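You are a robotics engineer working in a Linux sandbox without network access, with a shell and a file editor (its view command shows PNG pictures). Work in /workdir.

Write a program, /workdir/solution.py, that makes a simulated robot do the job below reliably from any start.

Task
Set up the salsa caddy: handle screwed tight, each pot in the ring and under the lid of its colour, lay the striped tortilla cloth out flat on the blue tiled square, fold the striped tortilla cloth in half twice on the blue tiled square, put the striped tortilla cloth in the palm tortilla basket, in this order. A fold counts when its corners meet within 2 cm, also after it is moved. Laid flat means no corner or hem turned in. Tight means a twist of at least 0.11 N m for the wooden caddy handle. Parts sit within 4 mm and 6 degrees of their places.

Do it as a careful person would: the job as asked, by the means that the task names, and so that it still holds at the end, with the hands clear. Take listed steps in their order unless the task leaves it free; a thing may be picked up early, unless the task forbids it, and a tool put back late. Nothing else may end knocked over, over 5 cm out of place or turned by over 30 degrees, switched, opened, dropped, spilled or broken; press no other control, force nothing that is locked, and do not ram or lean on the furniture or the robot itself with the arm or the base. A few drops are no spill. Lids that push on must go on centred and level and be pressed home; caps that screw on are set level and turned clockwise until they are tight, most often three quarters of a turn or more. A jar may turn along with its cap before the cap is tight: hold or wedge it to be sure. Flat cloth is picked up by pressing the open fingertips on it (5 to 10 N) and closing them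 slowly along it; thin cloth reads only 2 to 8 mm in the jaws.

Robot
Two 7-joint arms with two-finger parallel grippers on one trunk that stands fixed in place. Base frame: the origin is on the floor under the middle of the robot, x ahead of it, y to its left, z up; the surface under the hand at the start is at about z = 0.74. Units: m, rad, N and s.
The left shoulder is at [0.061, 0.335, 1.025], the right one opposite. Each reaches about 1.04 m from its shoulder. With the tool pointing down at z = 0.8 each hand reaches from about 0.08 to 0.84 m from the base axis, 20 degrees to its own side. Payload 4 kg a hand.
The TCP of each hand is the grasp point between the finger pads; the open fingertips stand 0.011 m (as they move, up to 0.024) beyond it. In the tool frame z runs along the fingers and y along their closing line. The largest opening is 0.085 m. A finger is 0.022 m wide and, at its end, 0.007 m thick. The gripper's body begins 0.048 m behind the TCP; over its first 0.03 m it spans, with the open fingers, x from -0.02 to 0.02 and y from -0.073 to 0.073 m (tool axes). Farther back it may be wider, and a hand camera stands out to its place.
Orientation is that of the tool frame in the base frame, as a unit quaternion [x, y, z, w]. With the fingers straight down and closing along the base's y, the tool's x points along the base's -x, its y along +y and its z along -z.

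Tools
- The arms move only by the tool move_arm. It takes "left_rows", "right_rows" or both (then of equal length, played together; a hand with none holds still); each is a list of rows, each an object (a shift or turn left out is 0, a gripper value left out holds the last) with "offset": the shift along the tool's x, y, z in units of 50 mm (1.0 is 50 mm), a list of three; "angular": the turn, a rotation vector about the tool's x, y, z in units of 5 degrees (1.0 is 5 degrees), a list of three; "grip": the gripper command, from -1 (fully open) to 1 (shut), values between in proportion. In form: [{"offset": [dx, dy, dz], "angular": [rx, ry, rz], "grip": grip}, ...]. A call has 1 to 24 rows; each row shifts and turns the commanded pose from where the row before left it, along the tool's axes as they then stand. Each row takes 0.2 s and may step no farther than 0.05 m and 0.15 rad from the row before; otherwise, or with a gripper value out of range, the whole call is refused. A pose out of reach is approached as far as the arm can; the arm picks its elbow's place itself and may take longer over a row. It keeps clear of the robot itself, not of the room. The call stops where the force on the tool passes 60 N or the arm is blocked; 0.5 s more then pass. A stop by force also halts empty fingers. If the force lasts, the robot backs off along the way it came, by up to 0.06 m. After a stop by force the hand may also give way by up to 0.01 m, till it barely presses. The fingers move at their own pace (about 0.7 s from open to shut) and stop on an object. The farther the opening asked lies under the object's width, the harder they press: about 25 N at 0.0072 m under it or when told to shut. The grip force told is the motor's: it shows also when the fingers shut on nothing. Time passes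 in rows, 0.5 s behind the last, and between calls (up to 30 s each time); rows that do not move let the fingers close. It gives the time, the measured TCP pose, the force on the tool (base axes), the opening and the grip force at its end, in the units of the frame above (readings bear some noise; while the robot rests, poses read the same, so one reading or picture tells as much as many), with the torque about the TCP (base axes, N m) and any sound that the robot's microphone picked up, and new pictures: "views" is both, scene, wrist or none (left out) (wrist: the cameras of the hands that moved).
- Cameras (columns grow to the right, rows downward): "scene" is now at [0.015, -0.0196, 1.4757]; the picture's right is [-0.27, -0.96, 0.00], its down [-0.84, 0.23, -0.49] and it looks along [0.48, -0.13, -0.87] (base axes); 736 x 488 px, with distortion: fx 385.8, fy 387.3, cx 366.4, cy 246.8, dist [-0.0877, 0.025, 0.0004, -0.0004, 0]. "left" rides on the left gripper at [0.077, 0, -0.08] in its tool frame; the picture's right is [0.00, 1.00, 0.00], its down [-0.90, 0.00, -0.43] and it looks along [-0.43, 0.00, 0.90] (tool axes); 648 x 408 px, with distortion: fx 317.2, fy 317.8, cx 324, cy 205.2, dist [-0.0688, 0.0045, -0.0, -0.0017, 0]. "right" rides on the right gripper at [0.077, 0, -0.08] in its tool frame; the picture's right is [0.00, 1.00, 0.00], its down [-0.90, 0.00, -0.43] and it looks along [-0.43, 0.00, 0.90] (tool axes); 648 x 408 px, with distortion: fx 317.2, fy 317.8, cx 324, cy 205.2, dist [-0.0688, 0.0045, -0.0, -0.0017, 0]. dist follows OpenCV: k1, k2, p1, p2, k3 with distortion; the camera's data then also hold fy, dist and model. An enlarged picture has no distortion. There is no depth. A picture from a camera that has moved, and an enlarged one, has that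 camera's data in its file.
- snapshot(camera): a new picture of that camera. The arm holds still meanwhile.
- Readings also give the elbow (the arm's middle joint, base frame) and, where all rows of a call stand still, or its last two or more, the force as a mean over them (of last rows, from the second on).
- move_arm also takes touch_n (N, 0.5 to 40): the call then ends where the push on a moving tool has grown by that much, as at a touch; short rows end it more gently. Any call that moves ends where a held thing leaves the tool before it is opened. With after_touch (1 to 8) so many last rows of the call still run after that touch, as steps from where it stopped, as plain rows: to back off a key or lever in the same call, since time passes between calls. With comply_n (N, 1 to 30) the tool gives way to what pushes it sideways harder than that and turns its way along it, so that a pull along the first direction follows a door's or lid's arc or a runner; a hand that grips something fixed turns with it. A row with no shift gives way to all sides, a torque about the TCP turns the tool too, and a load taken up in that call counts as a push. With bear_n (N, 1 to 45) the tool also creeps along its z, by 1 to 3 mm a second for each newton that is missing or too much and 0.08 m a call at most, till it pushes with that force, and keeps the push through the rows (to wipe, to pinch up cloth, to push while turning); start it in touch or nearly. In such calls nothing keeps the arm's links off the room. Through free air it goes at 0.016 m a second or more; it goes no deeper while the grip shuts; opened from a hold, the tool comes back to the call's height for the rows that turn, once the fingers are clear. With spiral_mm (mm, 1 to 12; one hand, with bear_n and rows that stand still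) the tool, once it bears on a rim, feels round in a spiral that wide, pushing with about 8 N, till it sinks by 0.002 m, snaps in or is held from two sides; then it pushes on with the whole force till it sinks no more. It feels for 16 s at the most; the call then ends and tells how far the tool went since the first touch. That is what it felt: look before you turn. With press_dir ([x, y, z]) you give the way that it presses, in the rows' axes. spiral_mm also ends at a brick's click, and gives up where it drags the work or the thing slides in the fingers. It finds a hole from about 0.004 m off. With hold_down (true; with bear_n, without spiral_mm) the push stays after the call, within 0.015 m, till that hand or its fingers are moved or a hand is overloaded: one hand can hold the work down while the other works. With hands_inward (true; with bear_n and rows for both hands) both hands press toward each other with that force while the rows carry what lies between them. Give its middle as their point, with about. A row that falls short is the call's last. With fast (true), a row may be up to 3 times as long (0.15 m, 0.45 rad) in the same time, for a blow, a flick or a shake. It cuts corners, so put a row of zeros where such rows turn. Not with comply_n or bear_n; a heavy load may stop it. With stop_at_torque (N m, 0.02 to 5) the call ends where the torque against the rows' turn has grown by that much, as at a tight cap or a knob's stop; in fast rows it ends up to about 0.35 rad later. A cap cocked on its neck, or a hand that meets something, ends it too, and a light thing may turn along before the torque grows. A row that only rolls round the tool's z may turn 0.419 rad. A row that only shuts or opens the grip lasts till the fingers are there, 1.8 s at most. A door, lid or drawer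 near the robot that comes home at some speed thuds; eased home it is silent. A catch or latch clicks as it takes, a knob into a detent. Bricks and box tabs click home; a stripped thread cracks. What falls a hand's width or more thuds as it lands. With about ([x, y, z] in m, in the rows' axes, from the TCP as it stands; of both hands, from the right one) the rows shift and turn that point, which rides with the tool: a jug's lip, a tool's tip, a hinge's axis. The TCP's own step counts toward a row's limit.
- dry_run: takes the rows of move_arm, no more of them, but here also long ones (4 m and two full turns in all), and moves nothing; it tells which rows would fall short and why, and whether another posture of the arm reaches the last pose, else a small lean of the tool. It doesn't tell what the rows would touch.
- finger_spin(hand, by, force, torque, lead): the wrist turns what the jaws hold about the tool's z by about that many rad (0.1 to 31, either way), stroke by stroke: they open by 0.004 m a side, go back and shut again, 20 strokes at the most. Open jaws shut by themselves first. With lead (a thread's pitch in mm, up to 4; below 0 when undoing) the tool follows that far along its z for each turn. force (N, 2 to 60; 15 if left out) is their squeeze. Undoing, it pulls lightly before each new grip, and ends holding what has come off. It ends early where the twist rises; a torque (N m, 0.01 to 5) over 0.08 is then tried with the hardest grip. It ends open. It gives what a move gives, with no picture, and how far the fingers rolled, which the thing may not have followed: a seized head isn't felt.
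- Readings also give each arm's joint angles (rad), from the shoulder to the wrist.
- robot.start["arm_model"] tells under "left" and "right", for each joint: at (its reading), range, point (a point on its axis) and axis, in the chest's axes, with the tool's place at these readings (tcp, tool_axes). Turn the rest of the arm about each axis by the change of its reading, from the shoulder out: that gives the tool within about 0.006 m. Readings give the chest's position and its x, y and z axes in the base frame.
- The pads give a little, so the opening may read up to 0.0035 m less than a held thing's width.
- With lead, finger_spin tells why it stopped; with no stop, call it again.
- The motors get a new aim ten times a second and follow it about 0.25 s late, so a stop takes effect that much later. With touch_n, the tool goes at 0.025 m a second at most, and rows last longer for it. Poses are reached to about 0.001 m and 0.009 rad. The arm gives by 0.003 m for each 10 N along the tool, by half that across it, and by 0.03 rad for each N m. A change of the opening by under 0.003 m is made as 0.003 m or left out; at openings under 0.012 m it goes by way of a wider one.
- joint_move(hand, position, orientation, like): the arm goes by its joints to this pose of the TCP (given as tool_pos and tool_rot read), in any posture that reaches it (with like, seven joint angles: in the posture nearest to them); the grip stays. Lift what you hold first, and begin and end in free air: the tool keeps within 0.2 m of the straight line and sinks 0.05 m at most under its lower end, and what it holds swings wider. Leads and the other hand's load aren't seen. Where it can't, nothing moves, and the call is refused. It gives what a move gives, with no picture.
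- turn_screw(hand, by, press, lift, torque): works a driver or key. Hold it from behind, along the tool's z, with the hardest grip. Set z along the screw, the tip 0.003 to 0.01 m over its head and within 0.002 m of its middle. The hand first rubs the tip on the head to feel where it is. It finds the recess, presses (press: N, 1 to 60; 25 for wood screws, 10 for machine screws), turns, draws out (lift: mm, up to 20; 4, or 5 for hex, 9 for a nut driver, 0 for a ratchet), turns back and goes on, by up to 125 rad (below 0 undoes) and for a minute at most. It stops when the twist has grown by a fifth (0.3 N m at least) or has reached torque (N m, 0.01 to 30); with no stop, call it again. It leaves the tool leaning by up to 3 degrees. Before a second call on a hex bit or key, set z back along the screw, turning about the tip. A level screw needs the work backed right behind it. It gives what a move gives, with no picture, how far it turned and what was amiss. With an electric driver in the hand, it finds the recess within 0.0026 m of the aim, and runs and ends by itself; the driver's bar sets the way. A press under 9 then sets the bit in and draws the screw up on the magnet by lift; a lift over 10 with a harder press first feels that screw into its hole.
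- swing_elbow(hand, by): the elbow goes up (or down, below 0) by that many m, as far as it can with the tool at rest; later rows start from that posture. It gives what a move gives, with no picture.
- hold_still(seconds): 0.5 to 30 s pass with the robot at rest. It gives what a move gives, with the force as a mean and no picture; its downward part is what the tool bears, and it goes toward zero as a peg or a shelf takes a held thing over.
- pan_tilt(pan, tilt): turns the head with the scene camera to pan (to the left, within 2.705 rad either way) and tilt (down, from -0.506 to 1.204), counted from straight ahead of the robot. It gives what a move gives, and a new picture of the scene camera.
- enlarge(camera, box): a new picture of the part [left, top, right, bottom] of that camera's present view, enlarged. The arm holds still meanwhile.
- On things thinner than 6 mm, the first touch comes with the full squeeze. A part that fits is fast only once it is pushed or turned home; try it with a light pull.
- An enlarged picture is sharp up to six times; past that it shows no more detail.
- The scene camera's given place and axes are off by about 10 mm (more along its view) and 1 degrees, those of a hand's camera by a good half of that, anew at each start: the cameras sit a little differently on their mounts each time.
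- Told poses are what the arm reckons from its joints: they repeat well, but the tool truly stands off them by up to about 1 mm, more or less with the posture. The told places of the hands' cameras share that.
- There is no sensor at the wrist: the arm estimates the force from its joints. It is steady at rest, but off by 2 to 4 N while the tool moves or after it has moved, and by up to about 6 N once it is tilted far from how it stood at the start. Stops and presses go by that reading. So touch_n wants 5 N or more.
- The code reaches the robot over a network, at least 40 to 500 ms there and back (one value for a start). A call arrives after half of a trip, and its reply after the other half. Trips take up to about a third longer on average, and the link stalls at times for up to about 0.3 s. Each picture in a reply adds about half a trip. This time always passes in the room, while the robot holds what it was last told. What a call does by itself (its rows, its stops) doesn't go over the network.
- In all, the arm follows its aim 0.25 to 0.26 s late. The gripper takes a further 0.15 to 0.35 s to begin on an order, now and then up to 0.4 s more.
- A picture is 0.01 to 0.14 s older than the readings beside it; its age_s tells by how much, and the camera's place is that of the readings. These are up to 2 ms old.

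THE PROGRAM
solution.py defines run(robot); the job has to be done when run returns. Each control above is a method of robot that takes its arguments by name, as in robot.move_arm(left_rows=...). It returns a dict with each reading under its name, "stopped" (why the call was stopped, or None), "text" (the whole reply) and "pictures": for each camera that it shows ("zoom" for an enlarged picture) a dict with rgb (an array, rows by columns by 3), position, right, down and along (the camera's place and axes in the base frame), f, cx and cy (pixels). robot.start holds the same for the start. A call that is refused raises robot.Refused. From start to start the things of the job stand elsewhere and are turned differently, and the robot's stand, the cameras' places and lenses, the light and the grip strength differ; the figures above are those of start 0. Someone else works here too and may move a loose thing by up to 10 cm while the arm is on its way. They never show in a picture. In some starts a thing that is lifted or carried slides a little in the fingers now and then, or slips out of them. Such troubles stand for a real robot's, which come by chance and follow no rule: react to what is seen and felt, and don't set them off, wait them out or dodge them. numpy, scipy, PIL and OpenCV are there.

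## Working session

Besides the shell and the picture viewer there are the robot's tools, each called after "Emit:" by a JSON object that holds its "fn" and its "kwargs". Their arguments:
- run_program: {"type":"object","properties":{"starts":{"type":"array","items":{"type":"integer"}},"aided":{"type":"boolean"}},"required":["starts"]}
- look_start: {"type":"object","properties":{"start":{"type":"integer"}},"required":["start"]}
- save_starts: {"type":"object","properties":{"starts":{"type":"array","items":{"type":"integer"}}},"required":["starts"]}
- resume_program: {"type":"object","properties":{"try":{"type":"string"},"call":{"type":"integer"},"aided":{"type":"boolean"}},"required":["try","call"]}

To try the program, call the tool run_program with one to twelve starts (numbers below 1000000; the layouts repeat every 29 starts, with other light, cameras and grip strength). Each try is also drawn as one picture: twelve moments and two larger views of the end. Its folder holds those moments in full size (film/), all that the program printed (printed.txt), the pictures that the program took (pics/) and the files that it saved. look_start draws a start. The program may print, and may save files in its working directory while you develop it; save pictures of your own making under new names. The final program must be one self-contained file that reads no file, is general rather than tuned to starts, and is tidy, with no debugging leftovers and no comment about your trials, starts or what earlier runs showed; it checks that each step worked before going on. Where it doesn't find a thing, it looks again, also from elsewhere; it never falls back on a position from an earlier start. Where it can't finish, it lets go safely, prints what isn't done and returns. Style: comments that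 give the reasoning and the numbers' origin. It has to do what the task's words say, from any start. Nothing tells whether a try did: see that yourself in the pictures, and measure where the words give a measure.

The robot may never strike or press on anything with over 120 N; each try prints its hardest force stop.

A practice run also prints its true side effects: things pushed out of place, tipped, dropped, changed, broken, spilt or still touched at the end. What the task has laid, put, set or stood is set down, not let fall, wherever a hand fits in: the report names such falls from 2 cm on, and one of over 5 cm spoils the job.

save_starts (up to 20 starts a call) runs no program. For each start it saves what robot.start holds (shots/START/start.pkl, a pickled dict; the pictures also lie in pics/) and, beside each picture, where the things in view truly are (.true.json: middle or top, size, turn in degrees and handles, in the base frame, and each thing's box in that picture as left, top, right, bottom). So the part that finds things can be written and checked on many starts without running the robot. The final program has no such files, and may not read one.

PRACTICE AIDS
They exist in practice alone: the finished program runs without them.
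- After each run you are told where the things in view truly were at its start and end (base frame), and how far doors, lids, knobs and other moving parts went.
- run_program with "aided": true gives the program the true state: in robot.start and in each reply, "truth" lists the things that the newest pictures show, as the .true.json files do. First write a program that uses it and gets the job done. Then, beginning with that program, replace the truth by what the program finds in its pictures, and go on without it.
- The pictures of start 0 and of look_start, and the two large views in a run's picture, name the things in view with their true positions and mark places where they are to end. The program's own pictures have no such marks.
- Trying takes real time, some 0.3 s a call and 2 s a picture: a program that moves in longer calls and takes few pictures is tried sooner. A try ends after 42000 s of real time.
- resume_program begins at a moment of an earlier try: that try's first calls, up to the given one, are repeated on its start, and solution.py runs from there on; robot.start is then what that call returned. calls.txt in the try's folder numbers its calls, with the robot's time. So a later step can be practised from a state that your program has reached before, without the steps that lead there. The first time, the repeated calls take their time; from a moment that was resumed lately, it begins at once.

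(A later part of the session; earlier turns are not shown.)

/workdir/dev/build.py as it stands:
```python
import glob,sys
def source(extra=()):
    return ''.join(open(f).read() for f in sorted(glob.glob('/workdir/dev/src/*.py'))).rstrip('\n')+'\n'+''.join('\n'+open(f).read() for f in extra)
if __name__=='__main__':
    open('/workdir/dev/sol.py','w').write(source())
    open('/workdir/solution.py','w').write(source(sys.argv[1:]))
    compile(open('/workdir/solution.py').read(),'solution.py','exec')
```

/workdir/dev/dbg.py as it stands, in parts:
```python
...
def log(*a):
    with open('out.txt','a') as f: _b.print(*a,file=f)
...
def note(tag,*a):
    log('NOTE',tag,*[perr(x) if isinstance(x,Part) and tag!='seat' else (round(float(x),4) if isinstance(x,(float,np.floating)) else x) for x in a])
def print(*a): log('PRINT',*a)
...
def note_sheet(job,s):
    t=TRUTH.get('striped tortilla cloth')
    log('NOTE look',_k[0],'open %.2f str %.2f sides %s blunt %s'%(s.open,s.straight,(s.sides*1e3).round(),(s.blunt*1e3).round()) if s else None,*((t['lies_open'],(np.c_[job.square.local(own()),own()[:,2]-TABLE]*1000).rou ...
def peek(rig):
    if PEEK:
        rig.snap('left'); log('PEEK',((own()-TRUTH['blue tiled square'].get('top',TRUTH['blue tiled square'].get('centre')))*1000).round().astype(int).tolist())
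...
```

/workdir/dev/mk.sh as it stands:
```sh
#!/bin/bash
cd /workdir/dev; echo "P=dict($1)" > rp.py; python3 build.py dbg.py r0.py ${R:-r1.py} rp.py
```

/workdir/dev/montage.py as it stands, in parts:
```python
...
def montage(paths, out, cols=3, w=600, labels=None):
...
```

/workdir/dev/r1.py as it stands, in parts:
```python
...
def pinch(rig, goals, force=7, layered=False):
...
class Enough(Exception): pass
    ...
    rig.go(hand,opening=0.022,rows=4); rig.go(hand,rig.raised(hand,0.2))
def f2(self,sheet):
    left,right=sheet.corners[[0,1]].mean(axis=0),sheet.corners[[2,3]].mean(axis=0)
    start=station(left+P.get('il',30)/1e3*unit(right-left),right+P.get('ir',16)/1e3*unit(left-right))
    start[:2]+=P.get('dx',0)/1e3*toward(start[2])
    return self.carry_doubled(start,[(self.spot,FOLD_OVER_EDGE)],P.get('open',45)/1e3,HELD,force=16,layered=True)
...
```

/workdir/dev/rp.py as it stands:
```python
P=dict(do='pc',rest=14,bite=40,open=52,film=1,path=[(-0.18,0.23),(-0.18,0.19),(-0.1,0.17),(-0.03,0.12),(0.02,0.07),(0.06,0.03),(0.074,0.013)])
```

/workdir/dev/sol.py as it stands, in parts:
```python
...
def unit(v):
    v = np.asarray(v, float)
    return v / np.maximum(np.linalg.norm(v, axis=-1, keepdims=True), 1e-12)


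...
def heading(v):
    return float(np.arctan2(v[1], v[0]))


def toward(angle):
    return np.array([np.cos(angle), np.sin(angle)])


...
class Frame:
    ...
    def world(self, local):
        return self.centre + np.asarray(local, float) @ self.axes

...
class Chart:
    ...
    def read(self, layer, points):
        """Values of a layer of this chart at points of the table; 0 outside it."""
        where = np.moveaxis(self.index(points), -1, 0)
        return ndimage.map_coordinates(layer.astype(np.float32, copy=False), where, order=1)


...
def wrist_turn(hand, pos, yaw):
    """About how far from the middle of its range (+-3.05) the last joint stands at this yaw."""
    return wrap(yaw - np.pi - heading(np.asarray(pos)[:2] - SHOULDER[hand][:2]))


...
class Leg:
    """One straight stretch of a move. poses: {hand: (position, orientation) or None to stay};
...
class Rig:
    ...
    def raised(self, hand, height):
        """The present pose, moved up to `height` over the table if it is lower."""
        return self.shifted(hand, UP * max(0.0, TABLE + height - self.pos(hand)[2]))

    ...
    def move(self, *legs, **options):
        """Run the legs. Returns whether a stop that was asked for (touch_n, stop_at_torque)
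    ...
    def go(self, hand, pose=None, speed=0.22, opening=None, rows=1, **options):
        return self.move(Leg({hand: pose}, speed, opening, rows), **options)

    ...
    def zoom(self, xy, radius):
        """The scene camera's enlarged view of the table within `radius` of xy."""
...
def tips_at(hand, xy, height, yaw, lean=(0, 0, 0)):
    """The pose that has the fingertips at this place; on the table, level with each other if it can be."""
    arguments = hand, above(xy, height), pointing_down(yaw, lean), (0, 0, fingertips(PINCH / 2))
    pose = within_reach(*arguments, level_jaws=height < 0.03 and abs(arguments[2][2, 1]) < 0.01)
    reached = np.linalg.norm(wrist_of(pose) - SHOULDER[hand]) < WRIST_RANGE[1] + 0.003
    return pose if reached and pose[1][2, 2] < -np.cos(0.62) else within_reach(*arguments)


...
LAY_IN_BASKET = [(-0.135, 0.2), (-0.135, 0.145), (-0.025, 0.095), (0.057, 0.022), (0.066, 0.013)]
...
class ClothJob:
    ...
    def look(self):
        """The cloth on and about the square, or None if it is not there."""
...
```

```bash
cd /workdir/dev; cat > pw.py <<'E'
import sys,glob,re,pickle,numpy as np
from scipy.spatial.transform import Rotation as R
gap=lambda c:np.linalg.norm(c[:,None,:2]-c[:,:2],axis=2).max()
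def load(run):
    d={}
    with open(run+'/log.pkl','rb') as f:
        while True:
            try: n,name,r=pickle.load(f); d[n]=r
            except Exception: break
    return d
for g in sys.argv[1:]:
  for run in sorted(glob.glob('/workdir/runs/'+g)):
    prev=None;D=None
    try: L=open(run+'/out.txt').read().split('\n')
    except: continue
    for i,l in enumerate(L):
        m=re.match(r'  #(\d+)',l)
        if m: n=int(m.group(1))
        if l.startswith('NOTE pinch'): pp=l[11:]; pn=n
        if l.startswith('NOTE pair'): pair=l[10:]
        if l.startswith('NOTE look'):
            m=re.search(r'([\d.]+) (\[\[.*\]\])',l)
            if not m: continue
            c=np.array(eval(m.group(2)))
            if prev is not None and prev[:,1].mean()<200 and c[:,1].mean()>220 and gap(prev)<45 and c[:,0].mean()<40:
                D=D or load(run)
                print(run[14:],'#',pn,'%d->%d'%(gap(prev),gap(c)),pp,re.search(r'\(.*\)',pair).group(0)[:24])
                for h in('left','right'):
                    s='    '+h[0]
                    for k in (pn-1,pn):
                        r=D[k]; M=R.from_quat(r[h+'_tool_rot']).as_matrix(); p=np.array(r[h+'_tool_pos']); y=M[:,1]*np.sign(M[0,1])
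                        s+=' | x%.3f z%.1f lean%.2f roll%.3f F%s'%(p[0],(p[2]+0.02*M[2,2]-0.74)*1e3,M[1,2],y[2],np.round(r[h+'_ft_force']).astype(int))
                    print(s)
            prev=c
E
timeout 200 python3 pw.py '066*' '078*' '079*' '103*' '104*' '105*'; sed -n 1,200p src/20_motion.py
```

```text
066_start100 # 391 13->7 [0.0048, 0.0023] [10.1, 45.1] (0, 0)
    l | x0.488 z6.5 lean-0.19 roll-0.009 F[-1  2  9] | x0.473 z8.5 lean-0.20 roll0.007 F[2 0 9]
    r | x0.490 z6.1 lean0.19 roll0.001 F[ 0 -1  8] | x0.475 z7.6 lean0.20 roll0.009 F[2 1 7]
066_start90 # 535 13->8 [0.0036, 0.0025] [28.3, 41.4] (0, 0)
    l | x0.595 z6.5 lean-0.20 roll-0.003 F[1 4 7] | x0.579 z8.3 lean-0.20 roll0.006 F[4 4 7]
    r | x0.596 z5.6 lean0.20 roll0.001 F[ 0 -2  8] | x0.578 z7.4 lean0.20 roll0.009 F[ 2 -1  8]
066_start91 # 592 27->74 [0.0036, 0.0043] [2.9, 6.4] (0, 0)
    l | x0.647 z7.6 lean-0.24 roll-0.001 F[3 2 8] | x0.630 z9.9 lean-0.25 roll0.005 F[ 4 -1  8]
    r | x0.643 z5.6 lean0.20 roll0.000 F[ 0 -3  7] | x0.625 z7.6 lean0.20 roll0.012 F[2 0 8]
066_start97 # 460 18->5 [0.0036, 0.0024] [44.0, 44.0] (0, 0)
    l | x0.496 z6.5 lean-0.20 roll-0.005 F[-2  2  9] | x0.481 z8.3 lean-0.20 roll0.010 F[2 1 6]
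    r | x0.494 z5.9 lean0.20 roll-0.001 F[-1 -1  9] | x0.477 z7.6 lean0.21 roll0.007 F[1 0 8]
066_start99 # 461 12->5 [0.0046, 0.003] [20.9, 20.8] (0, 0)
    l | x0.489 z6.2 lean-0.24 roll-0.009 F[-3  1  8] | x0.475 z8.6 lean-0.26 roll0.013 F[ 2 -2  8]
    r | x0.492 z5.9 lean0.20 roll-0.005 F[ 2 -2  8] | x0.475 z8.0 lean0.20 roll0.003 F[ 2 -3  8]
078_start132 # 26 7->7 [0.0036, 0.0036] [19.8, 14.4] (0, 0)
    l | x0.521 z6.6 lean-0.19 roll0.003 F[-3  2  7] | x0.505 z8.4 lean-0.20 roll0.007 F[2 1 7]
    r | x0.520 z6.2 lean0.20 roll-0.000 F[-1 -4  8] | x0.503 z7.8 lean0.20 roll0.008 F[2 0 8]
079_start181 # 528 28->4 [0.0024, 0.0024] [17.0, 37.9] (0, 0)
    l | x0.577 z7.1 lean-0.24 roll-0.001 F[-2  1  9] | x0.563 z9.0 lean-0.25 roll0.008 F[1 1 8]
    r | x0.575 z6.8 lean0.19 roll-0.001 F[-1 -3  8] | x0.558 z8.4 lean0.20 roll0.007 F[ 2 -2  8]
103_start130 # 63 10->72 [0.0024, 0.0031] [13.2, 19.7] (0, 0)
    l | x0.474 z6.7 lean-0.24 roll-0.009 F[ 1 -2  7] | x0.457 z8.4 lean-0.25 roll0.007 F[1 0 8]
    r | x0.472 z6.2 lean0.20 roll0.000 F[ 0 -2  8] | x0.454 z7.4 lean0.20 roll0.012 F[ 1 -2  8]
104_start199 # 366 10->23 [0.004, 0.0044] [7.5, 5.8] (0, 0)
    l | x0.561 z6.4 lean-0.24 roll-0.010 F[-1  0  8] | x0.544 z9.1 lean-0.25 roll0.005 F[ 1 -2  8]
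    r | x0.552 z4.9 lean0.20 roll-0.008 F[ 0 -2  8] | x0.532 z7.6 lean0.20 roll0.006 F[1 4 9]
104_start200 # 483 10->32 [0.0035, 0.0032] [40.6, 9.5] (0, 3.141592653589793)
    l | x0.456 z5.2 lean-0.19 roll-0.013 F[1 0 8] | x0.440 z8.2 lean-0.21 roll0.017 F[ 2 -4  9]
    r | x0.459 z7.9 lean0.43 roll-0.004 F[0 0 9] | x0.441 z10.1 lean0.43 roll0.007 F[3 0 8]
104_start202 # 429 7->50 [0.0037, 0.0028] [26.7, 26.6] (0, 0)
    l | x0.571 z7.8 lean-0.25 roll0.003 F[-4  2  8] | x0.555 z9.4 lean-0.25 roll0.003 F[2 0 8]
    r | x0.573 z5.8 lean0.19 roll-0.003 F[0 0 9] | x0.555 z7.7 lean0.21 roll0.007 F[1 1 9]
104_start205 # 464 11->48 [0.0037, 0.0041] [2.9, 2.9] (0, 0)
    l | x0.625 z8.0 lean-0.25 roll0.003 F[2 3 8] | x0.605 z9.6 lean-0.25 roll0.005 F[2 2 8]
    r | x0.625 z6.3 lean0.20 roll0.001 F[-1 -1  8] | x0.606 z7.8 lean0.20 roll0.009 F[0 1 8]
104_start217 # 553 9->43 [0.0053, 0.004] [4.4, 5.3] (0, 0)
    l | x0.471 z8.0 lean-0.24 roll-0.006 F[2 1 8] | x0.455 z10.0 lean-0.24 roll0.010 F[1 0 8]
    r | x0.476 z6.0 lean0.20 roll-0.003 F[ 0 -1  7] | x0.457 z8.1 lean0.20 roll0.012 F[3 0 7]
104_start219 # 491 7->62 [0.008, 0.0027] [17.0, 30.7] (0, 0)
    l | x0.524 z6.6 lean-0.25 roll-0.006 F[-1  0  9] | x0.509 z10.2 lean-0.25 roll0.006 F[2 0 8]
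    r | x0.524 z5.8 lean0.19 roll-0.001 F[-3  0  8] | x0.507 z7.8 lean0.20 roll0.005 F[-1 -2  9]
104_start219 # 652 15->24 [0.0036, 0.0063] [4.7, 7.2] (0, 0)
    l | x0.526 z7.2 lean-0.24 roll-0.004 F[-1  1  8] | x0.508 z8.9 lean-0.25 roll0.004 F[-1 -1  8]
    r | x0.519 z5.6 lean0.20 roll-0.011 F[-2 -2  7] | x0.504 z7.6 lean0.20 roll0.009 F[-2  0  7]
105_start209 # 708 4->19 [0.0035, 0.004] [7.3, 8.3] (0, 0)
    l | x0.522 z7.4 lean-0.25 roll-0.005 F[-1  1  8] | x0.509 z9.0 lean-0.25 roll0.013 F[ 3 -2  8]
    r | x0.525 z6.9 lean0.20 roll0.005 F[ 1 -1  8] | x0.506 z8.6 lean0.20 roll0.006 F[ 3 -1  7]
105_start210 # 476 7->7 [0.004, 0.0036] [28.7, 11.8] (0, 0)
    l | x0.574 z7.1 lean-0.20 roll-0.009 F[-4  1  8] | x0.557 z11.8 lean-0.19 roll0.004 F[-2  0 10]
    r | x0.574 z5.5 lean0.20 roll-0.006 F[-2 -3  7] | x0.555 z7.5 lean0.20 roll0.008 F[ 2 -2  8]
105_start214 # 397 7->4 [0.0031, 0.0024] [36.8, 36.6] (0, 0)
    l | x0.626 z6.8 lean-0.25 roll-0.001 F[-2  1  9] | x0.609 z8.9 lean-0.25 roll0.010 F[2 0 9]
    r | x0.625 z6.3 lean0.20 roll0.005 F[ 0 -1  8] | x0.607 z8.0 lean0.20 roll0.007 F[4 0 8]
105_start230 # 485 15->100 [0.0024, 0.004] [5.7, 6.6] (0, 0)
    l | x0.625 z7.1 lean-0.25 roll0.000 F[0 2 8] | x0.607 z9.0 lean-0.25 roll0.014 F[4 2 8]
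    r | x0.629 z6.1 lean0.19 roll0.002 F[-1 -2  8] | x0.610 z8.0 lean0.21 roll0.002 F[ 2 -2  7]
# ---------------------------------------------------------------- arms

OPEN = 0.085                # largest opening of a gripper
ROW_TIME = 0.2
CAMERA_AT = np.array([0.077, 0.0, -0.08])       # a hand's camera, in its tool frame
SHOULDER = {hand: np.array([0.06, 0.33 * SIDE[hand], 1.025]) for hand in HANDS}
WRIST_BACK = 0.31           # from the TCP back to the wrist's bend (arm_model)
WRIST_RANGE = (0.26, 0.725)     # from the shoulder: the elbow's ends give 0.243 and 0.735


def pointing_down(yaw, lean=(0, 0, 0)):
    """Tool orientation with the fingers down and closing across the direction `yaw`. The camera
    stands on the side opposite to `yaw` and looks that way. `lean` is a further rotation vector."""
    return turned(lean) @ turned(yaw * UP) @ np.diag([-1.0, 1.0, -1.0])


def fingertips(opening):
    """How far the fingertips stand beyond the TCP: they swing on 57 mm links, from 0.024 m shut
    to 0.011 m open."""
    return 0.024 - 0.057 + np.sqrt(0.057 ** 2 - ((opening - 0.012) / 2) ** 2)


def yaw_and_lean(rot):
    lean = swing(-UP, rot[:, 2])
    return heading(-(turned(-lean) @ rot)[:, 0]), lean


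def wrist_turn(hand, pos, yaw):
    """About how far from the middle of its range (+-3.05) the last joint stands at this yaw."""
    return wrap(yaw - np.pi - heading(np.asarray(pos)[:2] - SHOULDER[hand][:2]))


def within_reach(hand, place, rot, carried=(0, 0, 0), level_jaws=False):
    """The pose that has the tool's point `carried` at `place`, leaning from `rot` only as far as
    the arm's reach demands. With level_jaws it leans about the closing line, so that both
    fingertips stay at one height."""
    axis = rot[:, 1] if level_jaws else unit(np.cross(place - SHOULDER[hand], UP))
    angles = np.arange(-90, 91) * 0.01
    rots = turned(angles[:, None] * axis) @ rot
    reach = np.linalg.norm(place - rots @ np.add(carried, (0, 0, WRIST_BACK)) - SHOULDER[hand], axis=1)
    best = rots[np.argmin(1000 * np.abs(reach - np.clip(reach, *WRIST_RANGE)) + np.abs(angles))]
    return place - best @ carried, best


def reaching(hand, pos, yaw, lean=(0, 0, 0)):
    return within_reach(hand, pos, pointing_down(yaw, lean))


def looking(hand, eye, yaw=np.pi, lean=(0, 0, 0)):
    """The pose that puts the hand's camera at `eye`. Tipped by 0.25 rad, the part of its picture
    that the fingers leave free is centred on what lies straight below; `lean` turns it from there."""
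    return within_reach(hand, eye, pointing_down(yaw, lean) @ turned([0, 0.25, 0]), CAMERA_AT)


class Leg:
    """One straight stretch of a move. poses: {hand: (position, orientation) or None to stay};
    opening: of those hands' jaws, set at once, or (from, to) to go there evenly."""

    def __init__(self, poses, speed=0.22, opening=None, rows=1):
        self.poses, self.speed, self.opening, self.rows = poses, speed, opening, rows


class Rig:
    """The robot's controls, in terms of poses in the base frame."""

    def __init__(self, robot):
        self.robot, self.state = robot, robot.start
        self.mounts = {camera: np.zeros(6) for camera in ("scene",) + HANDS}
        self.head = robot.start["pictures"].get("scene")

    def call(self, control, **arguments):
        try:
            reply = getattr(self.robot, control)(**arguments)
        except self.robot.Refused as refusal:
            raise Trouble(f"{control} was refused: {refusal}") from None
        if "left_tool_pos" in reply:
            self.state = reply
        return reply

    def pos(self, hand):
        return np.array(self.state[f"{hand}_tool_pos"])

    def rot(self, hand):
        return Rotation.from_quat(self.state[f"{hand}_tool_rot"]).as_matrix()

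    def opening(self, hand):
        return self.state[f"{hand}_opening"]

    def force(self, hand):
        return np.array(self.state.get(f"{hand}_mean force", self.state[f"{hand}_ft_force"]))

    def shifted(self, hand, shift):
        return self.pos(hand) + shift, self.rot(hand)

    def raised(self, hand, height):
        """The present pose, moved up to `height` over the table if it is lower."""
        return self.shifted(hand, UP * max(0.0, TABLE + height - self.pos(hand)[2]))

    def rows(self, legs):
        """The rows of move_arm for these legs. Position, yaw and lean change evenly, and the yaw
        goes the way round that stays within the last joint's range."""
        hands = [hand for hand in HANDS if any(hand in leg.poses for leg in legs)]
        rows, now = {hand: [] for hand in hands}, {}
        for hand in hands:
            pos, (yaw, lean) = self.pos(hand), yaw_and_lean(self.rot(hand))
            by_joint = np.pi + heading(pos - SHOULDER[hand]) - SIDE[hand] * self.state[f"{hand}_joint angles"][6]
            now[hand] = np.concatenate([pos, [by_joint + wrap(yaw - by_joint)], lean])
        for leg in legs:
            goal, count = dict(now), leg.rows
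            for hand, pose in leg.poses.items():
                if pose is None:
                    continue
                yaw, lean = yaw_and_lean(pose[1])
                middle = np.pi + heading(pose[0] - SHOULDER[hand])
                yaw = now[hand][3] + wrap(yaw - now[hand][3])
                if abs(yaw - middle) > np.pi and abs(yaw - now[hand][3]) > 0.3:
                    yaw = middle + wrap(yaw - middle)
                goal[hand] = np.concatenate([pose[0], [yaw], lean])
                change = goal[hand] - now[hand]
                # The wrist keeps to the speed too: a quick lean swings the elbow, and the tool strays.
                way = max(np.linalg.norm(change[:3]), WRIST_BACK * np.linalg.norm(change[4:]))
                count = max(count, way / (leg.speed * ROW_TIME), np.linalg.norm(change[3:]) / 0.13)     # 0.15 rad is allowed
            count = int(np.ceil(count))
            for hand in hands:
                steps = np.linspace(now[hand], goal[hand], count + 1)
                for number, (a, b) in enumerate(zip(steps, steps[1:]), 1):
                    rot = pointing_down(a[3], a[4:])
                    row = {"offset": (rot.T @ (b[:3] - a[:3]) / 0.05).tolist(),
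                           "angular": (rotvec_of(rot.T @ pointing_down(b[3], b[4:])) / np.radians(5)).tolist()}
                    if leg.opening is not None and hand in leg.poses:
                        first, last = np.broadcast_to(leg.opening, 2)
                        width = first + (last - first) * number / count
                        row["grip"] = float(np.clip(1 - 2 * width / OPEN, -1, 1))
                    rows[hand].append(row)
            now = goal
        return rows

    def move(self, *legs, **options):
        """Run the legs. Returns whether a stop that was asked for (touch_n, stop_at_torque)
        ended them; any other stop, or a pose out of reach, raises Trouble."""
        rows = self.rows(legs)
        for first in range(0, len(next(iter(rows.values()))), 24):
            reply = self.call("move_arm", **{f"{hand}_rows": part[first:first + 24] for hand, part in rows.items()},
                              **options)
            if reply["stopped"] and "asked" in reply["stopped"]:
                return True
            if reply["stopped"]:
                raise (Slipped if "left the tool" in reply["stopped"] else Trouble)(reply["stopped"])
            if "out of reach" in reply["text"]:
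                raise FellShort("a pose was out of reach")
        return False

    def go(self, hand, pose=None, speed=0.22, opening=None, rows=1, **options):
        return self.move(Leg({hand: pose}, speed, opening, rows), **options)

    def home(self, hand):
        """High up beside the work, the elbow straight up, the last joint in mid-range."""
        if self.pos(hand)[2] < TABLE + 0.22:
            x, y, _ = self.pos(hand)
            y = SIDE[hand] * max(SIDE[hand] * y, -0.12)     # out from under the other arm as it rises
            self.go(hand, reaching(hand, above((x, y), 0.24), *yaw_and_lean(self.rot(hand))))
        self.call("joint_move", hand=hand, position=[0.46, 0.40 * SIDE[hand], TABLE + 0.31],
                  orientation=Rotation.from_matrix(pointing_down(np.pi)).as_quat().tolist(),
                  like=[-0.17, 0.27, 0.0, 1.55, 0.0, 1.3, 0.17])

    def unwind(self, hand):
        """Work close to the shoulder winds the first joints up toward their ends; undo that."""
        angles = self.state[f"{hand}_joint angles"]
        if abs(angles[0]) > 1.5 or abs(angles[2]) > 0.7:
            self.home(hand)

    def snap(self, camera):
        return View(self.call("snapshot", camera=camera)["pictures"][camera], camera, self.mounts[camera])

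    def look_from(self, hand, xy, height, yaw=np.pi, lean=(0, 0, 0)):
        """The view of a hand's camera from this place, or from as near to it as the arm gets."""
        with contextlib.suppress(FellShort):
            self.go(hand, looking(hand, above(xy, height), yaw, lean), opening=OPEN)
        return self.snap(hand)

    def turn_head(self, xy):
        """Aim the scene camera, which stands 0.74 m over the table, at a point on it."""
        tilt = min(np.arctan2(0.74, np.hypot(*xy[:2])), 1.2)
        self.head = self.call("pan_tilt", pan=heading(xy), tilt=float(tilt))["pictures"]["scene"]
        return View(self.head, "scene", self.mounts["scene"])

    def zoom(self, xy, radius):
        """The scene camera's enlarged view of the table within `radius` of xy."""
        ring = above(xy[:2] + radius * toward(np.arange(8) * np.pi / 4).T, 0.02)
        pixels = View(self.head, "scene", self.mounts["scene"]).project(ring)
        size = np.array(self.head["rgb"].shape[1::-1])
        low, high = np.clip(pixels.min(axis=0), 0, size - 60), np.clip(pixels.max(axis=0), 60, size)
        box = [int(value) for value in (*low, *high)]
        return View(self.call("enlarge", camera="scene", box=box)["pictures"]["zoom"], "scene", self.mounts["scene"])
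```

```bash
cd /workdir/runs; python3 - <<'E'
import glob,re
seen={}
for f in sorted(glob.glob('*/solution.py')):
    s=open(f).read()
    for m in re.finditer(r'\n( *)def (\w*(?:put_away|basket|pack|stow|away)\w*)\(.*?(?=\n\1(?:def|class) |\n\n\n|\Z)',s,re.S):
        if m.group(2) in('find_basket','look_at_basket','check_basket'): continue
        k=m.group(0)
        if k not in seen:
            seen[k]=f; print('=====',f); print(k[:900])
E
ls /workdir/runs | awk -F_ '{print $1}' | uniq -c | awk '{printf "%s:%s ",$2,$1}'; ls /workdir/dev
```

```text
===== 007_start0/solution.py

    def unpack(x):
        return Frame(x[:2], x[2]), dict(zip(cameras, x[3:].reshape(3, 6)))

===== 010_start16/solution.py

    def unpack(x):
        return Frame(x[:2], x[2]), dict(zip(cameras, x[3:].reshape(3, 9)))

===== 018_start24/solution.py

    def put_away(self, sheet):
        """Take the packet by its last fold. The inner fingers stay in place while the outer ones
        push the fold up against them, so that the layers don't slide on each other."""
        self.look_at_basket()
        left, _, _, right = sheet.corners
        across = unit(left - right)
        start = station(left - 0.022 * across, right + 0.018 * across)
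        start[:2] -= 0.003 * toward(start[2])
        frame = Frame(self.basket.frame.world((-0.005, 0)), self.basket.frame.yaw)
        self.carry_doubled(start, frame, BASKET_FLOOR, -0.017 * toward(start[2]))
===== 019_start14/solution.py

def basket_at(frame):
    return Block(frame, BASKET, 0.03, BASKET_HEIGHT, hollow=True)
===== 019_start14/solution.py

    def lies_in_basket(self):
        self.stand_back()
        view = self.rig.look_from("left", self.basket.frame.centre, 0.33)
        keep_look(view)
        try:
            sheet = Sheet(view, Chart(self.basket.frame, (-0.14, 0.14), (-0.14, 0.14), 0.0015), height=0.01)
        except Trouble:
            return False
        note_sheet(self, sheet)
        return np.abs(sheet.sides - CLOTH / 2).max() < 0.02 and self.basket.outside(sheet.edge).max() < 0.005

    # ---- spreading

===== 019_start14/solution.py

    def put_away(self, sheet):
        """Take the packet by its last fold. The inner fingers stay in place while the outer ones
        push the fold up against them, so that the layers don't slide on each other."""
        self.look_at_basket()
        left, _, _, right = sheet.corners
        across = unit(left - right)
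        start = station(left - 0.022 * across, right + 0.018 * across)
        start[:2] -= 0.003 * toward(start[2])
        self.carry_doubled(start, self.basket.frame, LAY_IN_BASKET, -0.017 * toward(start[2]))

===== 028_start60/solution.py

    def lies_in_basket(self):
        self.stand_back()
        view = self.rig.look_from("left", self.basket.frame.centre, 0.33)
        keep_look(view)
        try:
            sheet = Sheet(view, Chart(self.basket.frame, (-0.14, 0.14), (-0.14, 0.14), 0.0015), (), 0.01, fabric_on_weave)
        except Trouble:
            return False
        note_sheet(self, sheet)
        return np.abs(sheet.sides - CLOTH / 2).max() < 0.02 and self.basket.outside(sheet.edge).max() < 0.005

    # ---- spreading

===== 078_start132/solution.py

    def put_away(self, sheet):
        """Take the packet by its last fold. The inner fingers stay in place while the outer ones
        push the fold up against them, so that the layers don't slide on each other."""
        self.look_at_basket()
        left, _, _, right = sheet.corners
        across = unit(left - right)
        start = station(left - 0.022 * across, right + 0.018 * across)
        start[:2] -= 0.003 * toward(start[2])
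        self.carry_doubled(start, self.basket.frame, LAY_IN_BASKET, shift=-0.017 * toward(start[2]))

===== 086_start130/solution.py

    def put_away(self, sheet):
        """Take the packet by its last fold. The inner fingers stay in place while the outer ones
        push the fold up against them, so that the layers don't slide on each other. They take
        0.032 m of it, since the inner layer's fold may lie 0.015 m short of the outer one's."""
        self.look_at_basket()
        left, _, _, right = sheet.corners
        across = unit(left - right)
        start = station(left - 0.028 * across, right + 0.018 * across)
        start[:2] -= 0.008 * toward(start[2])
        self.carry_doubled(start, self.basket.frame, LAY_IN_BASKET, 8, 0.048, -0.022 * toward(start[2]), DOUBLE)

===== 087_start130/solution.py

    def put_away(self, sheet, wider, least):
        """Take the packet by its last fold. The inner fingers stay in place while the outer ones
        push the fold up against them, so that the layers don't slide on each other. They take
        0.032 m of it, since the inner layer's fold may lie 0.015 m short of the outer one's."""
        self.look_at_basket()
        left, _, _, right = sheet.corners
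        across, opening = unit(left - right), 0.048 + wider
        start = station(left - 0.028 * across, right + 0.018 * across)
        start[:2] -= (opening / 2 - 0.016) * toward(start[2])
        return self.carry_doubled(start, self.basket.frame, LAY_IN_BASKET, 8, opening, least,
                                  (0.002 - opening / 2) * toward(start[2]))

===== 092_start130/solution.py

    def put_away(self, sheet, wider, least):
        """Take the packet by its last fold. The inner fingers stay in place while the outer ones
        push the fold up against them, so that the layers don't slide on each other. They take
        0.032 m of it, since the inner layer's fold may lie 0.015 m short of the outer one's."""
        self.look_at_basket()
        left, _, _, right = sheet.corners
        across, opening = unit(left - right), 0.048 + wider
        start = station(left - 0.028 * across, right + 0.018 * across)
        start[:2] -= (opening / 2 - 0.016) * toward(start[2])
        return self.carry_doubled(start, [(self.basket.frame, LAY_IN_BASKET)], 8, opening, least,
                                  (0.002 - opening / 2) * toward(start[2]))

===== 094_start174/solution.py

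    def put_away(self, sheet, wider, least):
        """Take the packet by its last fold. The inner fingers stay in place while the outer ones
        push the fold up against them, so that the layers don't slide on each other."""
        self.look_at_basket()
        left, _, _, right = sheet.corners
        across, opening = unit(left - right), PINCH + wider
        start = station(left - 0.022 * across, right + 0.018 * across)
        start[:2] -= (opening / 2 - 0.017) * toward(start[2])
        return self.carry_doubled(start, [(self.basket.frame, LAY_IN_BASKET)], 8, opening, least,
                                  (0.003 - opening / 2) * toward(start[2]))

===== 100_start130/solution.py

    def put_away(self, sheet, opening):
        """Take the packet by its last fold. The inner fingers stay in place while the outer ones
        push the fold up against them, so that the layers don't slide on each other."""
        self.look_at_basket()
        left, _, _, right = sheet.corners
        across = unit(left - right)
        start = station(left - 0.022 * across, right + 0.018 * across)
        start[:2] -= (opening / 2 - 0.017) * toward(start[2])
        return self.carry_doubled(start, [(self.basket.frame, LAY_IN_BASKET)], opening,
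                                  (0.006 - opening / 2) * toward(start[2]))

===== 102_start130/solution.py

    def put_away(self, sheet, wider):
        """Take the packet by its last fold. The inner fingers stay in place while the outer ones
        push the fold up against them, so that the layers don't slide on each other."""
        self.look_at_basket()
        left, _, _, right = sheet.corners
        across, opening = unit(left - right), PINCH + wider
        start = station(left - 0.022 * across, right + 0.018 * across)
        start[:2] -= (opening / 2 - 0.017) * toward(start[2])
        return self.carry_doubled(start, [(self.basket.frame, LAY_IN_BASKET)], opening,
                                  (0.006 - opening / 2) * toward(start[2]))

===== 104_start198/solution.py

    def put_away(self, sheet, wider, least):
        """Take the packet by its last fold. The inner fingers stay in place while the outer ones
        push the fold up against them, so that the layers don't slide on each other."""
        self.look_at_basket()
        left, _, _, right = sheet.corners
        across, opening = unit(left - right), PINCH + wider
        start = station(left - 0.022 * across, right + 0.018 * across)
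        start[:2] -= (opening / 2 - 0.017) * toward(start[2])
        return self.carry_doubled(start, [(self.basket.frame, LAY_IN_BASKET)], opening, least,
                                  (0.003 - opening / 2) * toward(start[2]), force=8, layered=True)

003:1 004:2 005:6 006:12 007:4 008:1 009:4 010:4 011:6 012:1 013:1 015:12 016:1 017:1 018:1 019:12 020:1 021:1 022:1 023:1 024:1 025:1 026:1 027:1 028:12 029:1 030:1 031:1 032:1 033:1 034:1 035:1 036:1 037:1 038:1 039:1 040:1 041:1 042:1 043:1 044:1 045:1 046:1 047:1 048:1 049:1 050:5 051:1 052:1 053:1 054:1 055:1 056:1 057:1 058:1 059:1 060:1 061:1 062:1 063:1 064:1 065:1 066:12 067:1 068:1 069:1 070:1 071:1 072:12 073:8 074:1 075:1 076:1 077:1 078:1 079:12 080:1 081:1 082:1 083:1 084:1 085:1 086:1 087:1 088:1 089:1 090:1 091:1 092:1 093:12 094:12 095:1 096:1 097:1 098:1 099:1 100:1 101:1 102:1 103:1 104:12 105:12 106:1 107:1 108:1 109:1 110:1 111:1 112:1 113:1 a1.py
a2.py
a3.py
a4.py
a5.py
aa.py
bk.py
build.py
bv.py
c0.py
common.py
cz.py
dbg.py
dg.py
e1.py
e2.py
e3.py
e87.py
ed.py
f1.py
f2.py
fk.py
fl.py
folds.py
full.py
fv.py
ga.py
gb.py
hang.py
ids.py
jl.py
kin.py
kinks.py
last.sh
lc.py
lh.py
lk.py
ll.py
ln.py
logs.py
looks.py
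lq.py
lz.py
mk.sh
mock.py
montage.py
pa.py
pb.py
pe.py
pf.py
pk.py
pl.py
pm.py
po.py
pt.py
pw.py
pz.py
r0.py
r1.py
res.py
resumed.py
riv.py
ro.sh
rp.py
rq.sh
rs.py
rs.sh
rv.py
rz.py
seq.py
sh.py
sh.sh
sh2.py
sol.py
sp.py
src
src_066
src_077
src_083
src_086
src_091
src_092
src_099
src_102
src_104
src_105
t.py
t1.py
t2.py
t_b.py
t_b2.py
t_base.py
t_base2.py
t_c0.py
t_c1.py
t_c2.py
t_c3.py
t_cal.py
t_cal2.py
t_cal3.py
t_cb.py
t_col.py
t_diag.py
t_edge.py
t_hold.py
t_in.py
t_l2.py
t_l3.py
t_l4.py
t_l5.py
t_l6.py
t_lay.py
t_mock.py
t_prof.py
t_rim.py
t_rim2.py
t_room.py
t_slide.py
t_v.py
t_wr.py
tr.py
tv.py
v1.py
v2.py
v3.py
v4.py
v5.py
v6.py
var.py
vars.py
w1.py
w2.py
w3.py
w4.py
w5.py
w6.py
w7.py
w8.py
x1.py
x2.py
x3.py
xlib.py
y1.py
y2.py
y3.py
y4.py
y5.py
y6.py
y7.py
z1.py
z10.py
z11.py
z12.py
z13.py
z14.py
z15.py
z16.py
z17.py
z18.py
z2.py
z3.py
z4.py
z5.py
z6.py
z7.py
z8.py
z8r.py
z9.py
zm.py
zo.py
zz.py
```

```bash
cd /workdir/dev; python3 - <<'E'
s=open('r1.py').read()
s=s.replace("def f2(self,sheet):","""def pm(self,sheet):
    rig,hand=self.rig,'left'
    left,_,_,right=sheet.corners; across=unit(left-right); out=toward(heading(across)-np.pi/2)
    opening=P.get('open',44)/1e3; bite=P.get('bite',27)/1e3
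    xy=(left+right)/2+P.get('s',0)/1e3*across+(opening/2-bite)*out; yaw=min((heading(out)+s*np.pi/2 for s in(1,-1)),key=lambda a:abs(wrist_turn(hand,xy,a)))
    rig.move(Leg({hand:tips_at(hand,xy,0.17,yaw)},opening=opening),Leg({hand:tips_at(hand,xy,0.03,yaw)},0.2),Leg({hand:tips_at(hand,xy,0.005,yaw)},0.1))
    xy=xy+(0.003-opening/2)*out
    pinch(rig,{hand:tips_at(hand,xy,0,yaw)},8); peek(rig)
    way=self.basket.frame; yaw2=yaw+way.yaw-heading(out)
    poses=[tips_at(hand,way.world((s,P.get('s',0)/1e3)),z,yaw2) for s,z in P.get('path',LAY_IN_BASKET)]
    rig.move(Leg({hand:tips_at(hand,xy,0.2,yaw)},0.1),Leg({hand:poses[0]},0.15),Leg({hand:None},rows=3)); note('lifted',[rig.opening(hand)]); rig.zoom(way.world((-0.08,0)),0.2); peek(rig)
    rig.move(*(Leg({hand:p},0.1) for p in poses[1:]))
    rig.go(hand,opening=0.022,rows=4); rig.go(hand,rig.raised(hand,0.2))
def f2(self,sheet):""")
open('r1.py','w').write(s)
E
./mk.sh "do='pm',rest=14"
```

```text
(no output)
```

Emit:
{"fn": "resume_program", "kwargs": {"try": "103_start130", "call": 154, "aided": true}}

```text
start 130: the program ran to its end; ended at 385 s after 21 calls; force stops 0; side effects: none; picture: runs/114_start130/film.png
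truly, at the start (base frame, m): stone caddy base middle [0.559, -0.22, 0.756], turned -84.0 degrees; red salsa pot middle [0.363, -0.186, 0.769], turned 141.0 degrees; red pot lid middle [0.283, -0.288, 0.763], turned -88.0 degrees; green salsa pot middle [0.275, -0.47, 0.769], turned 65.0 degrees; green pot lid middle [0.285, -0.366, 0.763], turned -88.0 degrees; white cream pot middle [0.365, -0.363, 0.769], turned -88.0 degrees; white pot lid middle [0.28, -0.21, 0.763], turned -88.0 degrees; wooden caddy handle middle [0.357, -0.442, 0.81], turned -88.0 degrees; striped tortilla cloth middle [0.605, 0.383, 0.756], its own corners [[0.729, 0.35, 0.766], [0.675, 0.429, 0.743], [0.564, 0.349, 0.747], [0.629, 0.351, 0.747]], 24% lying open; blue tiled square top [0.415, 0.03, 0.74], turned 90.0 degrees; tortilla basket top [0.34, 0.361, 0.745], turned -88.0 degrees; palm tortilla basket middle [0.34, 0.361, 0.76], turned -88.0 degrees; caddy leaflet middle [0.821, -0.075, 0.873], turned -90.0 degrees; purple prep board middle [0.324, -0.322, 0.744], turned -88.0 degrees
truly, at the end (base frame, m): stone caddy base middle [0.559, -0.22, 0.756], turned -84.0 degrees; red salsa pot middle [0.363, -0.186, 0.769], turned 141.0 degrees; red pot lid middle [0.283, -0.288, 0.763], turned -88.0 degrees; green salsa pot middle [0.275, -0.47, 0.769], turned 65.0 degrees; green pot lid middle [0.285, -0.366, 0.763], turned -88.0 degrees; white cream pot middle [0.365, -0.363, 0.769], turned -88.0 degrees; white pot lid middle [0.28, -0.21, 0.763], turned -88.0 degrees; wooden caddy handle middle [0.357, -0.442, 0.81], turned -88.0 degrees; striped tortilla cloth middle [0.344, 0.36, 0.748], its own corners [[0.269, 0.429, 0.746], [0.271, 0.423, 0.748], [0.27, 0.424, 0.755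], [0.273, 0.425, 0.746]], 25% lying open; blue tiled square top [0.415, 0.03, 0.74], turned 90.0 degrees; tortilla basket top [0.34, 0.361, 0.745], turned -88.0 degrees; palm tortilla basket middle [0.34, 0.361, 0.76], turned -88.0 degrees; purple prep board middle [0.324, -0.322, 0.744], turned -88.0 degrees
```

```bash
cd /workdir/dev; python3 rs.py '114*'; ls /workdir/runs/114*/pics; cat rz.py sh2.py
```

```text
114 do:pm,rest:14 [2.4] [44.9] 
    pinch (-3,2,0) (-3,2,0) (-3,2,-1) (-4,2,0) [2.4] hang (0,0,68) (-11,-8,61) (-34,2,69) (-39,5,73) end (0,0,6) (-4,4,6) (-2,-2,8) (-3,-1,15) gap 6 str 0 95 sides [146 151 146 146 ] blunt [6 2 2 2 ]
188_zoom.json
188_zoom.png
189_scene.json
189_scene.png
191_zoom.json
191_zoom.png
193_zoom.json
193_zoom.png
194_zoom.json
194_zoom.png
199_left.json
199_left.png
203_zoom.json
203_zoom.png
204_left.json
204_left.png
210_left.json
210_left.png
import sys,glob,cv2,numpy as np
from common import montage
ims=[];L=[]
for g in sys.argv[1:]:
  for run in sorted(glob.glob('/workdir/runs/'+g)):
    ps=sorted(glob.glob(run+'/pics/*_left.png'),key=lambda p:int(p.split('/')[-1].split('_')[0]))
    for p in ps[-3:]:
        im=cv2.imread(p)[110:330,214:434]; ims.append(cv2.resize(np.clip(im.astype(float)**.8*3.2,0,255).astype('uint8'),(260,260),interpolation=cv2.INTER_CUBIC)); L.append(run[14:17])
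montage(ims,'../view/a.png',6,260,L)
import glob,cv2,numpy as np,sys
from common import montage
g=sys.argv[1]
ps=sorted(glob.glob('/workdir/runs/%s*/pics/*zoom*.png'%g))[-6:]; ls=sorted(glob.glob('/workdir/runs/%s*/pics/*left*.png'%g))[-7:]
montage([cv2.resize(cv2.imread(p),(400,300)) for p in ps+ls[:5]+ls[-1:]],'../view/a.png',4,400,['']*12)
```

```bash
cd /workdir/dev; cat > sh3.py <<'E'
import glob,cv2,numpy as np,sys
from common import montage
ims=[]
for g in sys.argv[1:]:
    ps=sorted(glob.glob('/workdir/runs/%s*/pics/*zoom*.png'%g))[-1:]; ls=sorted(glob.glob('/workdir/runs/%s*/pics/*left*.png'%g))[-3:]
    ims+=[cv2.resize(cv2.imread(p),(400,270)) for p in ls[:1]+ps+ls[1:]]
montage(ims,'../view/a.png',4,400,['']*len(ims))
E
./mk.sh "do='pm',rest=14,bite=32,open=48,s=8"
```

```text
(no output)
```

Emit:
{"fn": "resume_program", "kwargs": {"try": "103_start130", "call": 154, "aided": true}}

```text
start 130: the program ran to its end; ended at 387 s after 22 calls; force stops 0; side effects: none; picture: runs/115_start130/film.png
truly, at the start (base frame, m): stone caddy base middle [0.559, -0.22, 0.756], turned -84.0 degrees; red salsa pot middle [0.363, -0.186, 0.769], turned 141.0 degrees; red pot lid middle [0.283, -0.288, 0.763], turned -88.0 degrees; green salsa pot middle [0.275, -0.47, 0.769], turned 65.0 degrees; green pot lid middle [0.285, -0.366, 0.763], turned -88.0 degrees; white cream pot middle [0.365, -0.363, 0.769], turned -88.0 degrees; white pot lid middle [0.28, -0.21, 0.763], turned -88.0 degrees; wooden caddy handle middle [0.357, -0.442, 0.81], turned -88.0 degrees; striped tortilla cloth middle [0.605, 0.383, 0.756], its own corners [[0.729, 0.35, 0.766], [0.675, 0.429, 0.743], [0.564, 0.349, 0.747], [0.629, 0.351, 0.747]],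 24% lying open; blue tiled square top [0.415, 0.03, 0.74], turned 90.0 degrees; tortilla basket top [0.34, 0.361, 0.745], turned -88.0 degrees; palm tortilla basket middle [0.34, 0.361, 0.76], turned -88.0 degrees; caddy leaflet middle [0.821, -0.075, 0.873], turned -90.0 degrees; purple prep board middle [0.324, -0.322, 0.744], turned -88.0 degrees
truly, at the end (base frame, m): stone caddy base middle [0.559, -0.22, 0.756], turned -84.0 degrees; red salsa pot middle [0.363, -0.186, 0.769], turned 141.0 degrees; red pot lid middle [0.283, -0.288, 0.763], turned -88.0 degrees; green salsa pot middle [0.275, -0.47, 0.769], turned 65.0 degrees; green pot lid middle [0.285, -0.366, 0.763], turned -88.0 degrees; white cream pot middle [0.365, -0.363, 0.769], turned -88.0 degrees; white pot lid middle [0.28, -0.21, 0.763], turned -88.0 degrees; wooden caddy handle middle [0.357, -0.442, 0.81], turned -88.0 degrees; striped tortilla cloth middle [0.356, 0.365, 0.75], its own corners [[0.284, 0.437, 0.746], [0.282, 0.427, 0.748], [0.304, 0.446, 0.751], [0.281, 0.412, 0.746]], 26% lying open; blue tiled square top [0.415, 0.03, 0.74], turned 90.0 degrees; tortilla basket top [0.34, 0.361, 0.745], turned -88.0 degrees; palm tortilla basket middle [0.34, 0.361, 0.76], turned -88.0 degrees; purple prep board middle [0.324, -0.322, 0.744], turned -88.0 degrees
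```

```bash
cd /workdir/dev; python3 rs.py '115*'; python3 sh3.py 114 115
```

```text
115 do:pm,rest:14,bite:32,open:48,s:8 [7.5] [45.2] 
    pinch (-8,-1,0) (-7,-2,0) (-7,-1,0) (-7,-1,1) [2.4] hang (0,0,65) (11,7,66) (-16,7,68) (-11,22,96) end (0,0,6) (3,25,6) (1,15,8) (23,34,11) gap 41 str 0 94 sides [152 148 145 147 ] blunt [ 5 11 1 7 ] <run_path>.Trouble: the cloth is not seen folded in the basket
```

View /workdir/view/a.png

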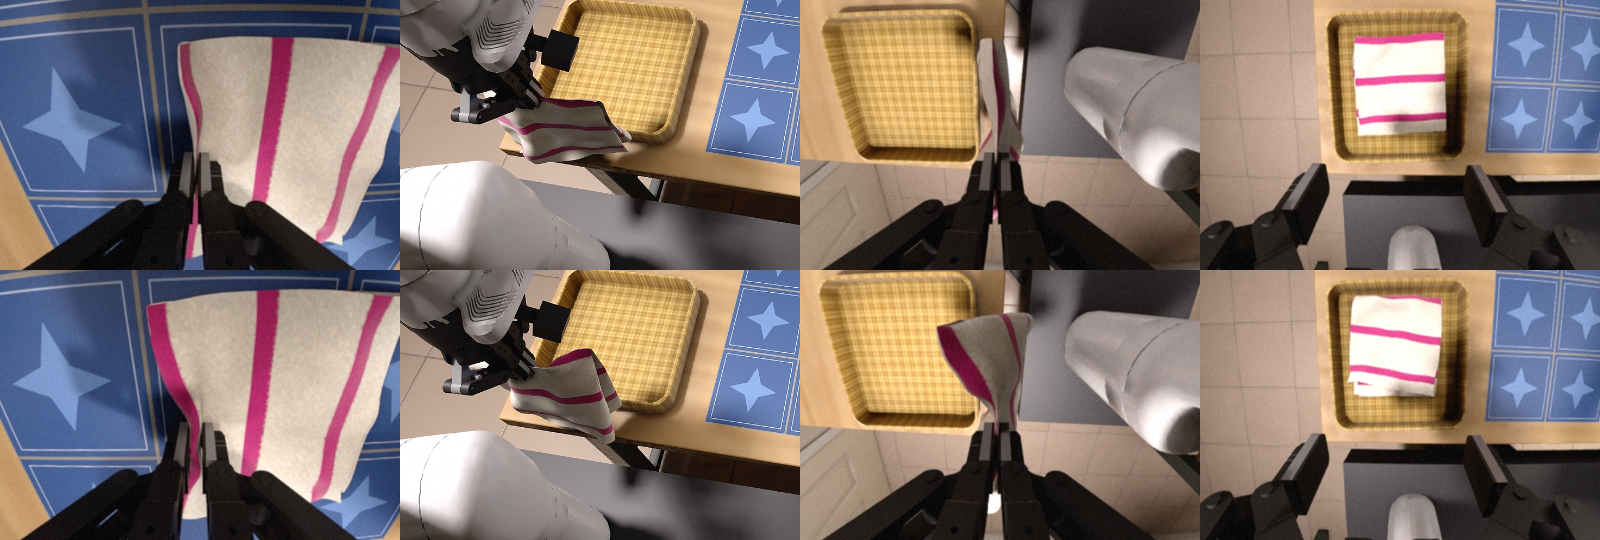

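```bash
cd /workdir/dev; python3 - <<'E'
s=open('r1.py').read()
s=s.replace("    pinch(rig,{hand:tips_at(hand,xy,0,yaw)},8); peek(rig)\n    way=self.basket.frame;","""    pinch(rig,{hand:tips_at(hand,xy,0,yaw)},8); peek(rig)
    if P.get('series'):
        with contextlib.suppress(Slipped): rig.move(Leg({hand:tips_at(hand,xy+0.02*out,0.012,yaw)},0.03,opening=(0.006,0.03),rows=5))
        with contextlib.suppress(Slipped): rig.go(hand,rig.raised(hand,0.2))
        return
    way=self.basket.frame;""")
s=s.replace("def f2(self,sheet):","""def ps(self,sheet):
    base=dict(P)
    for v in base['series']:
        P.clear(); P.update(base); P.update(v); log('V',v)
        pm(self,sheet); sheet=self.look(); note_sheet(self,sheet)
    raise Enough()
def f2(self,sheet):""")
open('r1.py','w').write(s)
E
cat > rt.py <<'E'
import sys,glob,re,numpy as np,cv2
from common import montage
ims=[]
for g in sys.argv[1:]:
  for run in sorted(glob.glob('/workdir/runs/'+g)):
    prev=None
    for l in open(run+'/out.txt').read().split('\n'):
        if l.startswith('V '): print('\n',re.sub(r"[{}' ]",'',l[2:]),end=' ')
        if l.startswith('NOTE pinch'): print(l[11:],end=' ')
        if re.match(r'\S*(Trouble|Error|Slipped|Short)',l): print(l[:90])
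        if l.startswith('PEEK'): c=np.array(eval(l[5:])); print('mv',(c-prev)[o,:2].tolist(),end=' ')
        if l.startswith('NOTE look'):
            c=np.array(eval(re.search(r'([\d.]+) (\[\[.*\]\])',l).group(2)))
            if prev is None: o=np.argsort(c[:,2])
            prev=c; print('after',' '.join('(%d,%d,%d)'%tuple(p) for p in (c-np.r_[c[o[0],:2],0])[o]),re.sub(r'[. ]+',' ',re.search(r'sides.*?\]',l).group(0)),end='')
    for p in sorted(glob.glob(run+'/pics/*_left.png')): ims.append(cv2.resize(cv2.imread(p)[30:330,200:450],(200,240)))
montage(ims,'../view/a.png',8,200,['']*len(ims))
E
./mk.sh "do='ps',rest=14,series=[dict(bite=24,open=40),dict(bite=21,open=38,rest=12),dict(bite=30,open=46,rest=17),dict(bite=27),dict(bite=27,rest=18),dict(bite=33,open=50,rest=22),dict(bite=24,open=40,rest=16),dict(bite=24,open=40,rest=0)]"
```

```text
(no output)
```

Emit:
{"fn": "resume_program", "kwargs": {"try": "103_start130", "call": 154, "aided": true}}

```text
start 130: the program ran to its end; ended at 514 s after 85 calls; force stops 0; side effects: none; picture: runs/116_start130/film.png
truly, at the start (base frame, m): stone caddy base middle [0.559, -0.22, 0.756], turned -84.0 degrees; red salsa pot middle [0.363, -0.186, 0.769], turned 141.0 degrees; red pot lid middle [0.283, -0.288, 0.763], turned -88.0 degrees; green salsa pot middle [0.275, -0.47, 0.769], turned 65.0 degrees; green pot lid middle [0.285, -0.366, 0.763], turned -88.0 degrees; white cream pot middle [0.365, -0.363, 0.769], turned -88.0 degrees; white pot lid middle [0.28, -0.21, 0.763], turned -88.0 degrees; wooden caddy handle middle [0.357, -0.442, 0.81], turned -88.0 degrees; striped tortilla cloth middle [0.605, 0.383, 0.756], its own corners [[0.729, 0.35, 0.766], [0.675, 0.429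, 0.743], [0.564, 0.349, 0.747], [0.629, 0.351, 0.747]], 24% lying open; blue tiled square top [0.415, 0.03, 0.74], turned 90.0 degrees; tortilla basket top [0.34, 0.361, 0.745], turned -88.0 degrees; palm tortilla basket middle [0.34, 0.361, 0.76], turned -88.0 degrees; caddy leaflet middle [0.821, -0.075, 0.873], turned -90.0 degrees; purple prep board middle [0.324, -0.322, 0.744], turned -88.0 degrees
truly, at the end (base frame, m): stone caddy base middle [0.559, -0.22, 0.756], turned -84.0 degrees; red salsa pot middle [0.363, -0.186, 0.769], turned 141.0 degrees; red pot lid middle [0.283, -0.288, 0.763], turned -88.0 degrees; green salsa pot middle [0.275, -0.47, 0.769], turned 65.0 degrees; green pot lid middle [0.285, -0.366, 0.763], turned -88.0 degrees; white cream pot middle [0.365, -0.363, 0.769], turned -88.0 degrees; white pot lid middle [0.28, -0.21, 0.763], turned -88.0 degrees; wooden caddy handle middle [0.357, -0.442, 0.81], turned -88.0 degrees; striped tortilla cloth middle [0.379, 0.069, 0.744], its own corners [[0.31, 0.144, 0.742], [0.308, 0.137, 0.744], [0.333, 0.149, 0.748], [0.316, 0.143, 0.741]], 26% lying open; blue tiled square top [0.415, 0.03, 0.74], turned 90.0 degrees; tortilla basket top [0.34, 0.361, 0.745], turned -88.0 degrees; palm tortilla basket middle [0.34, 0.361, 0.76], turned -88.0 degrees; purple prep board middle [0.324, -0.322, 0.744], turned -88.0 degrees
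```

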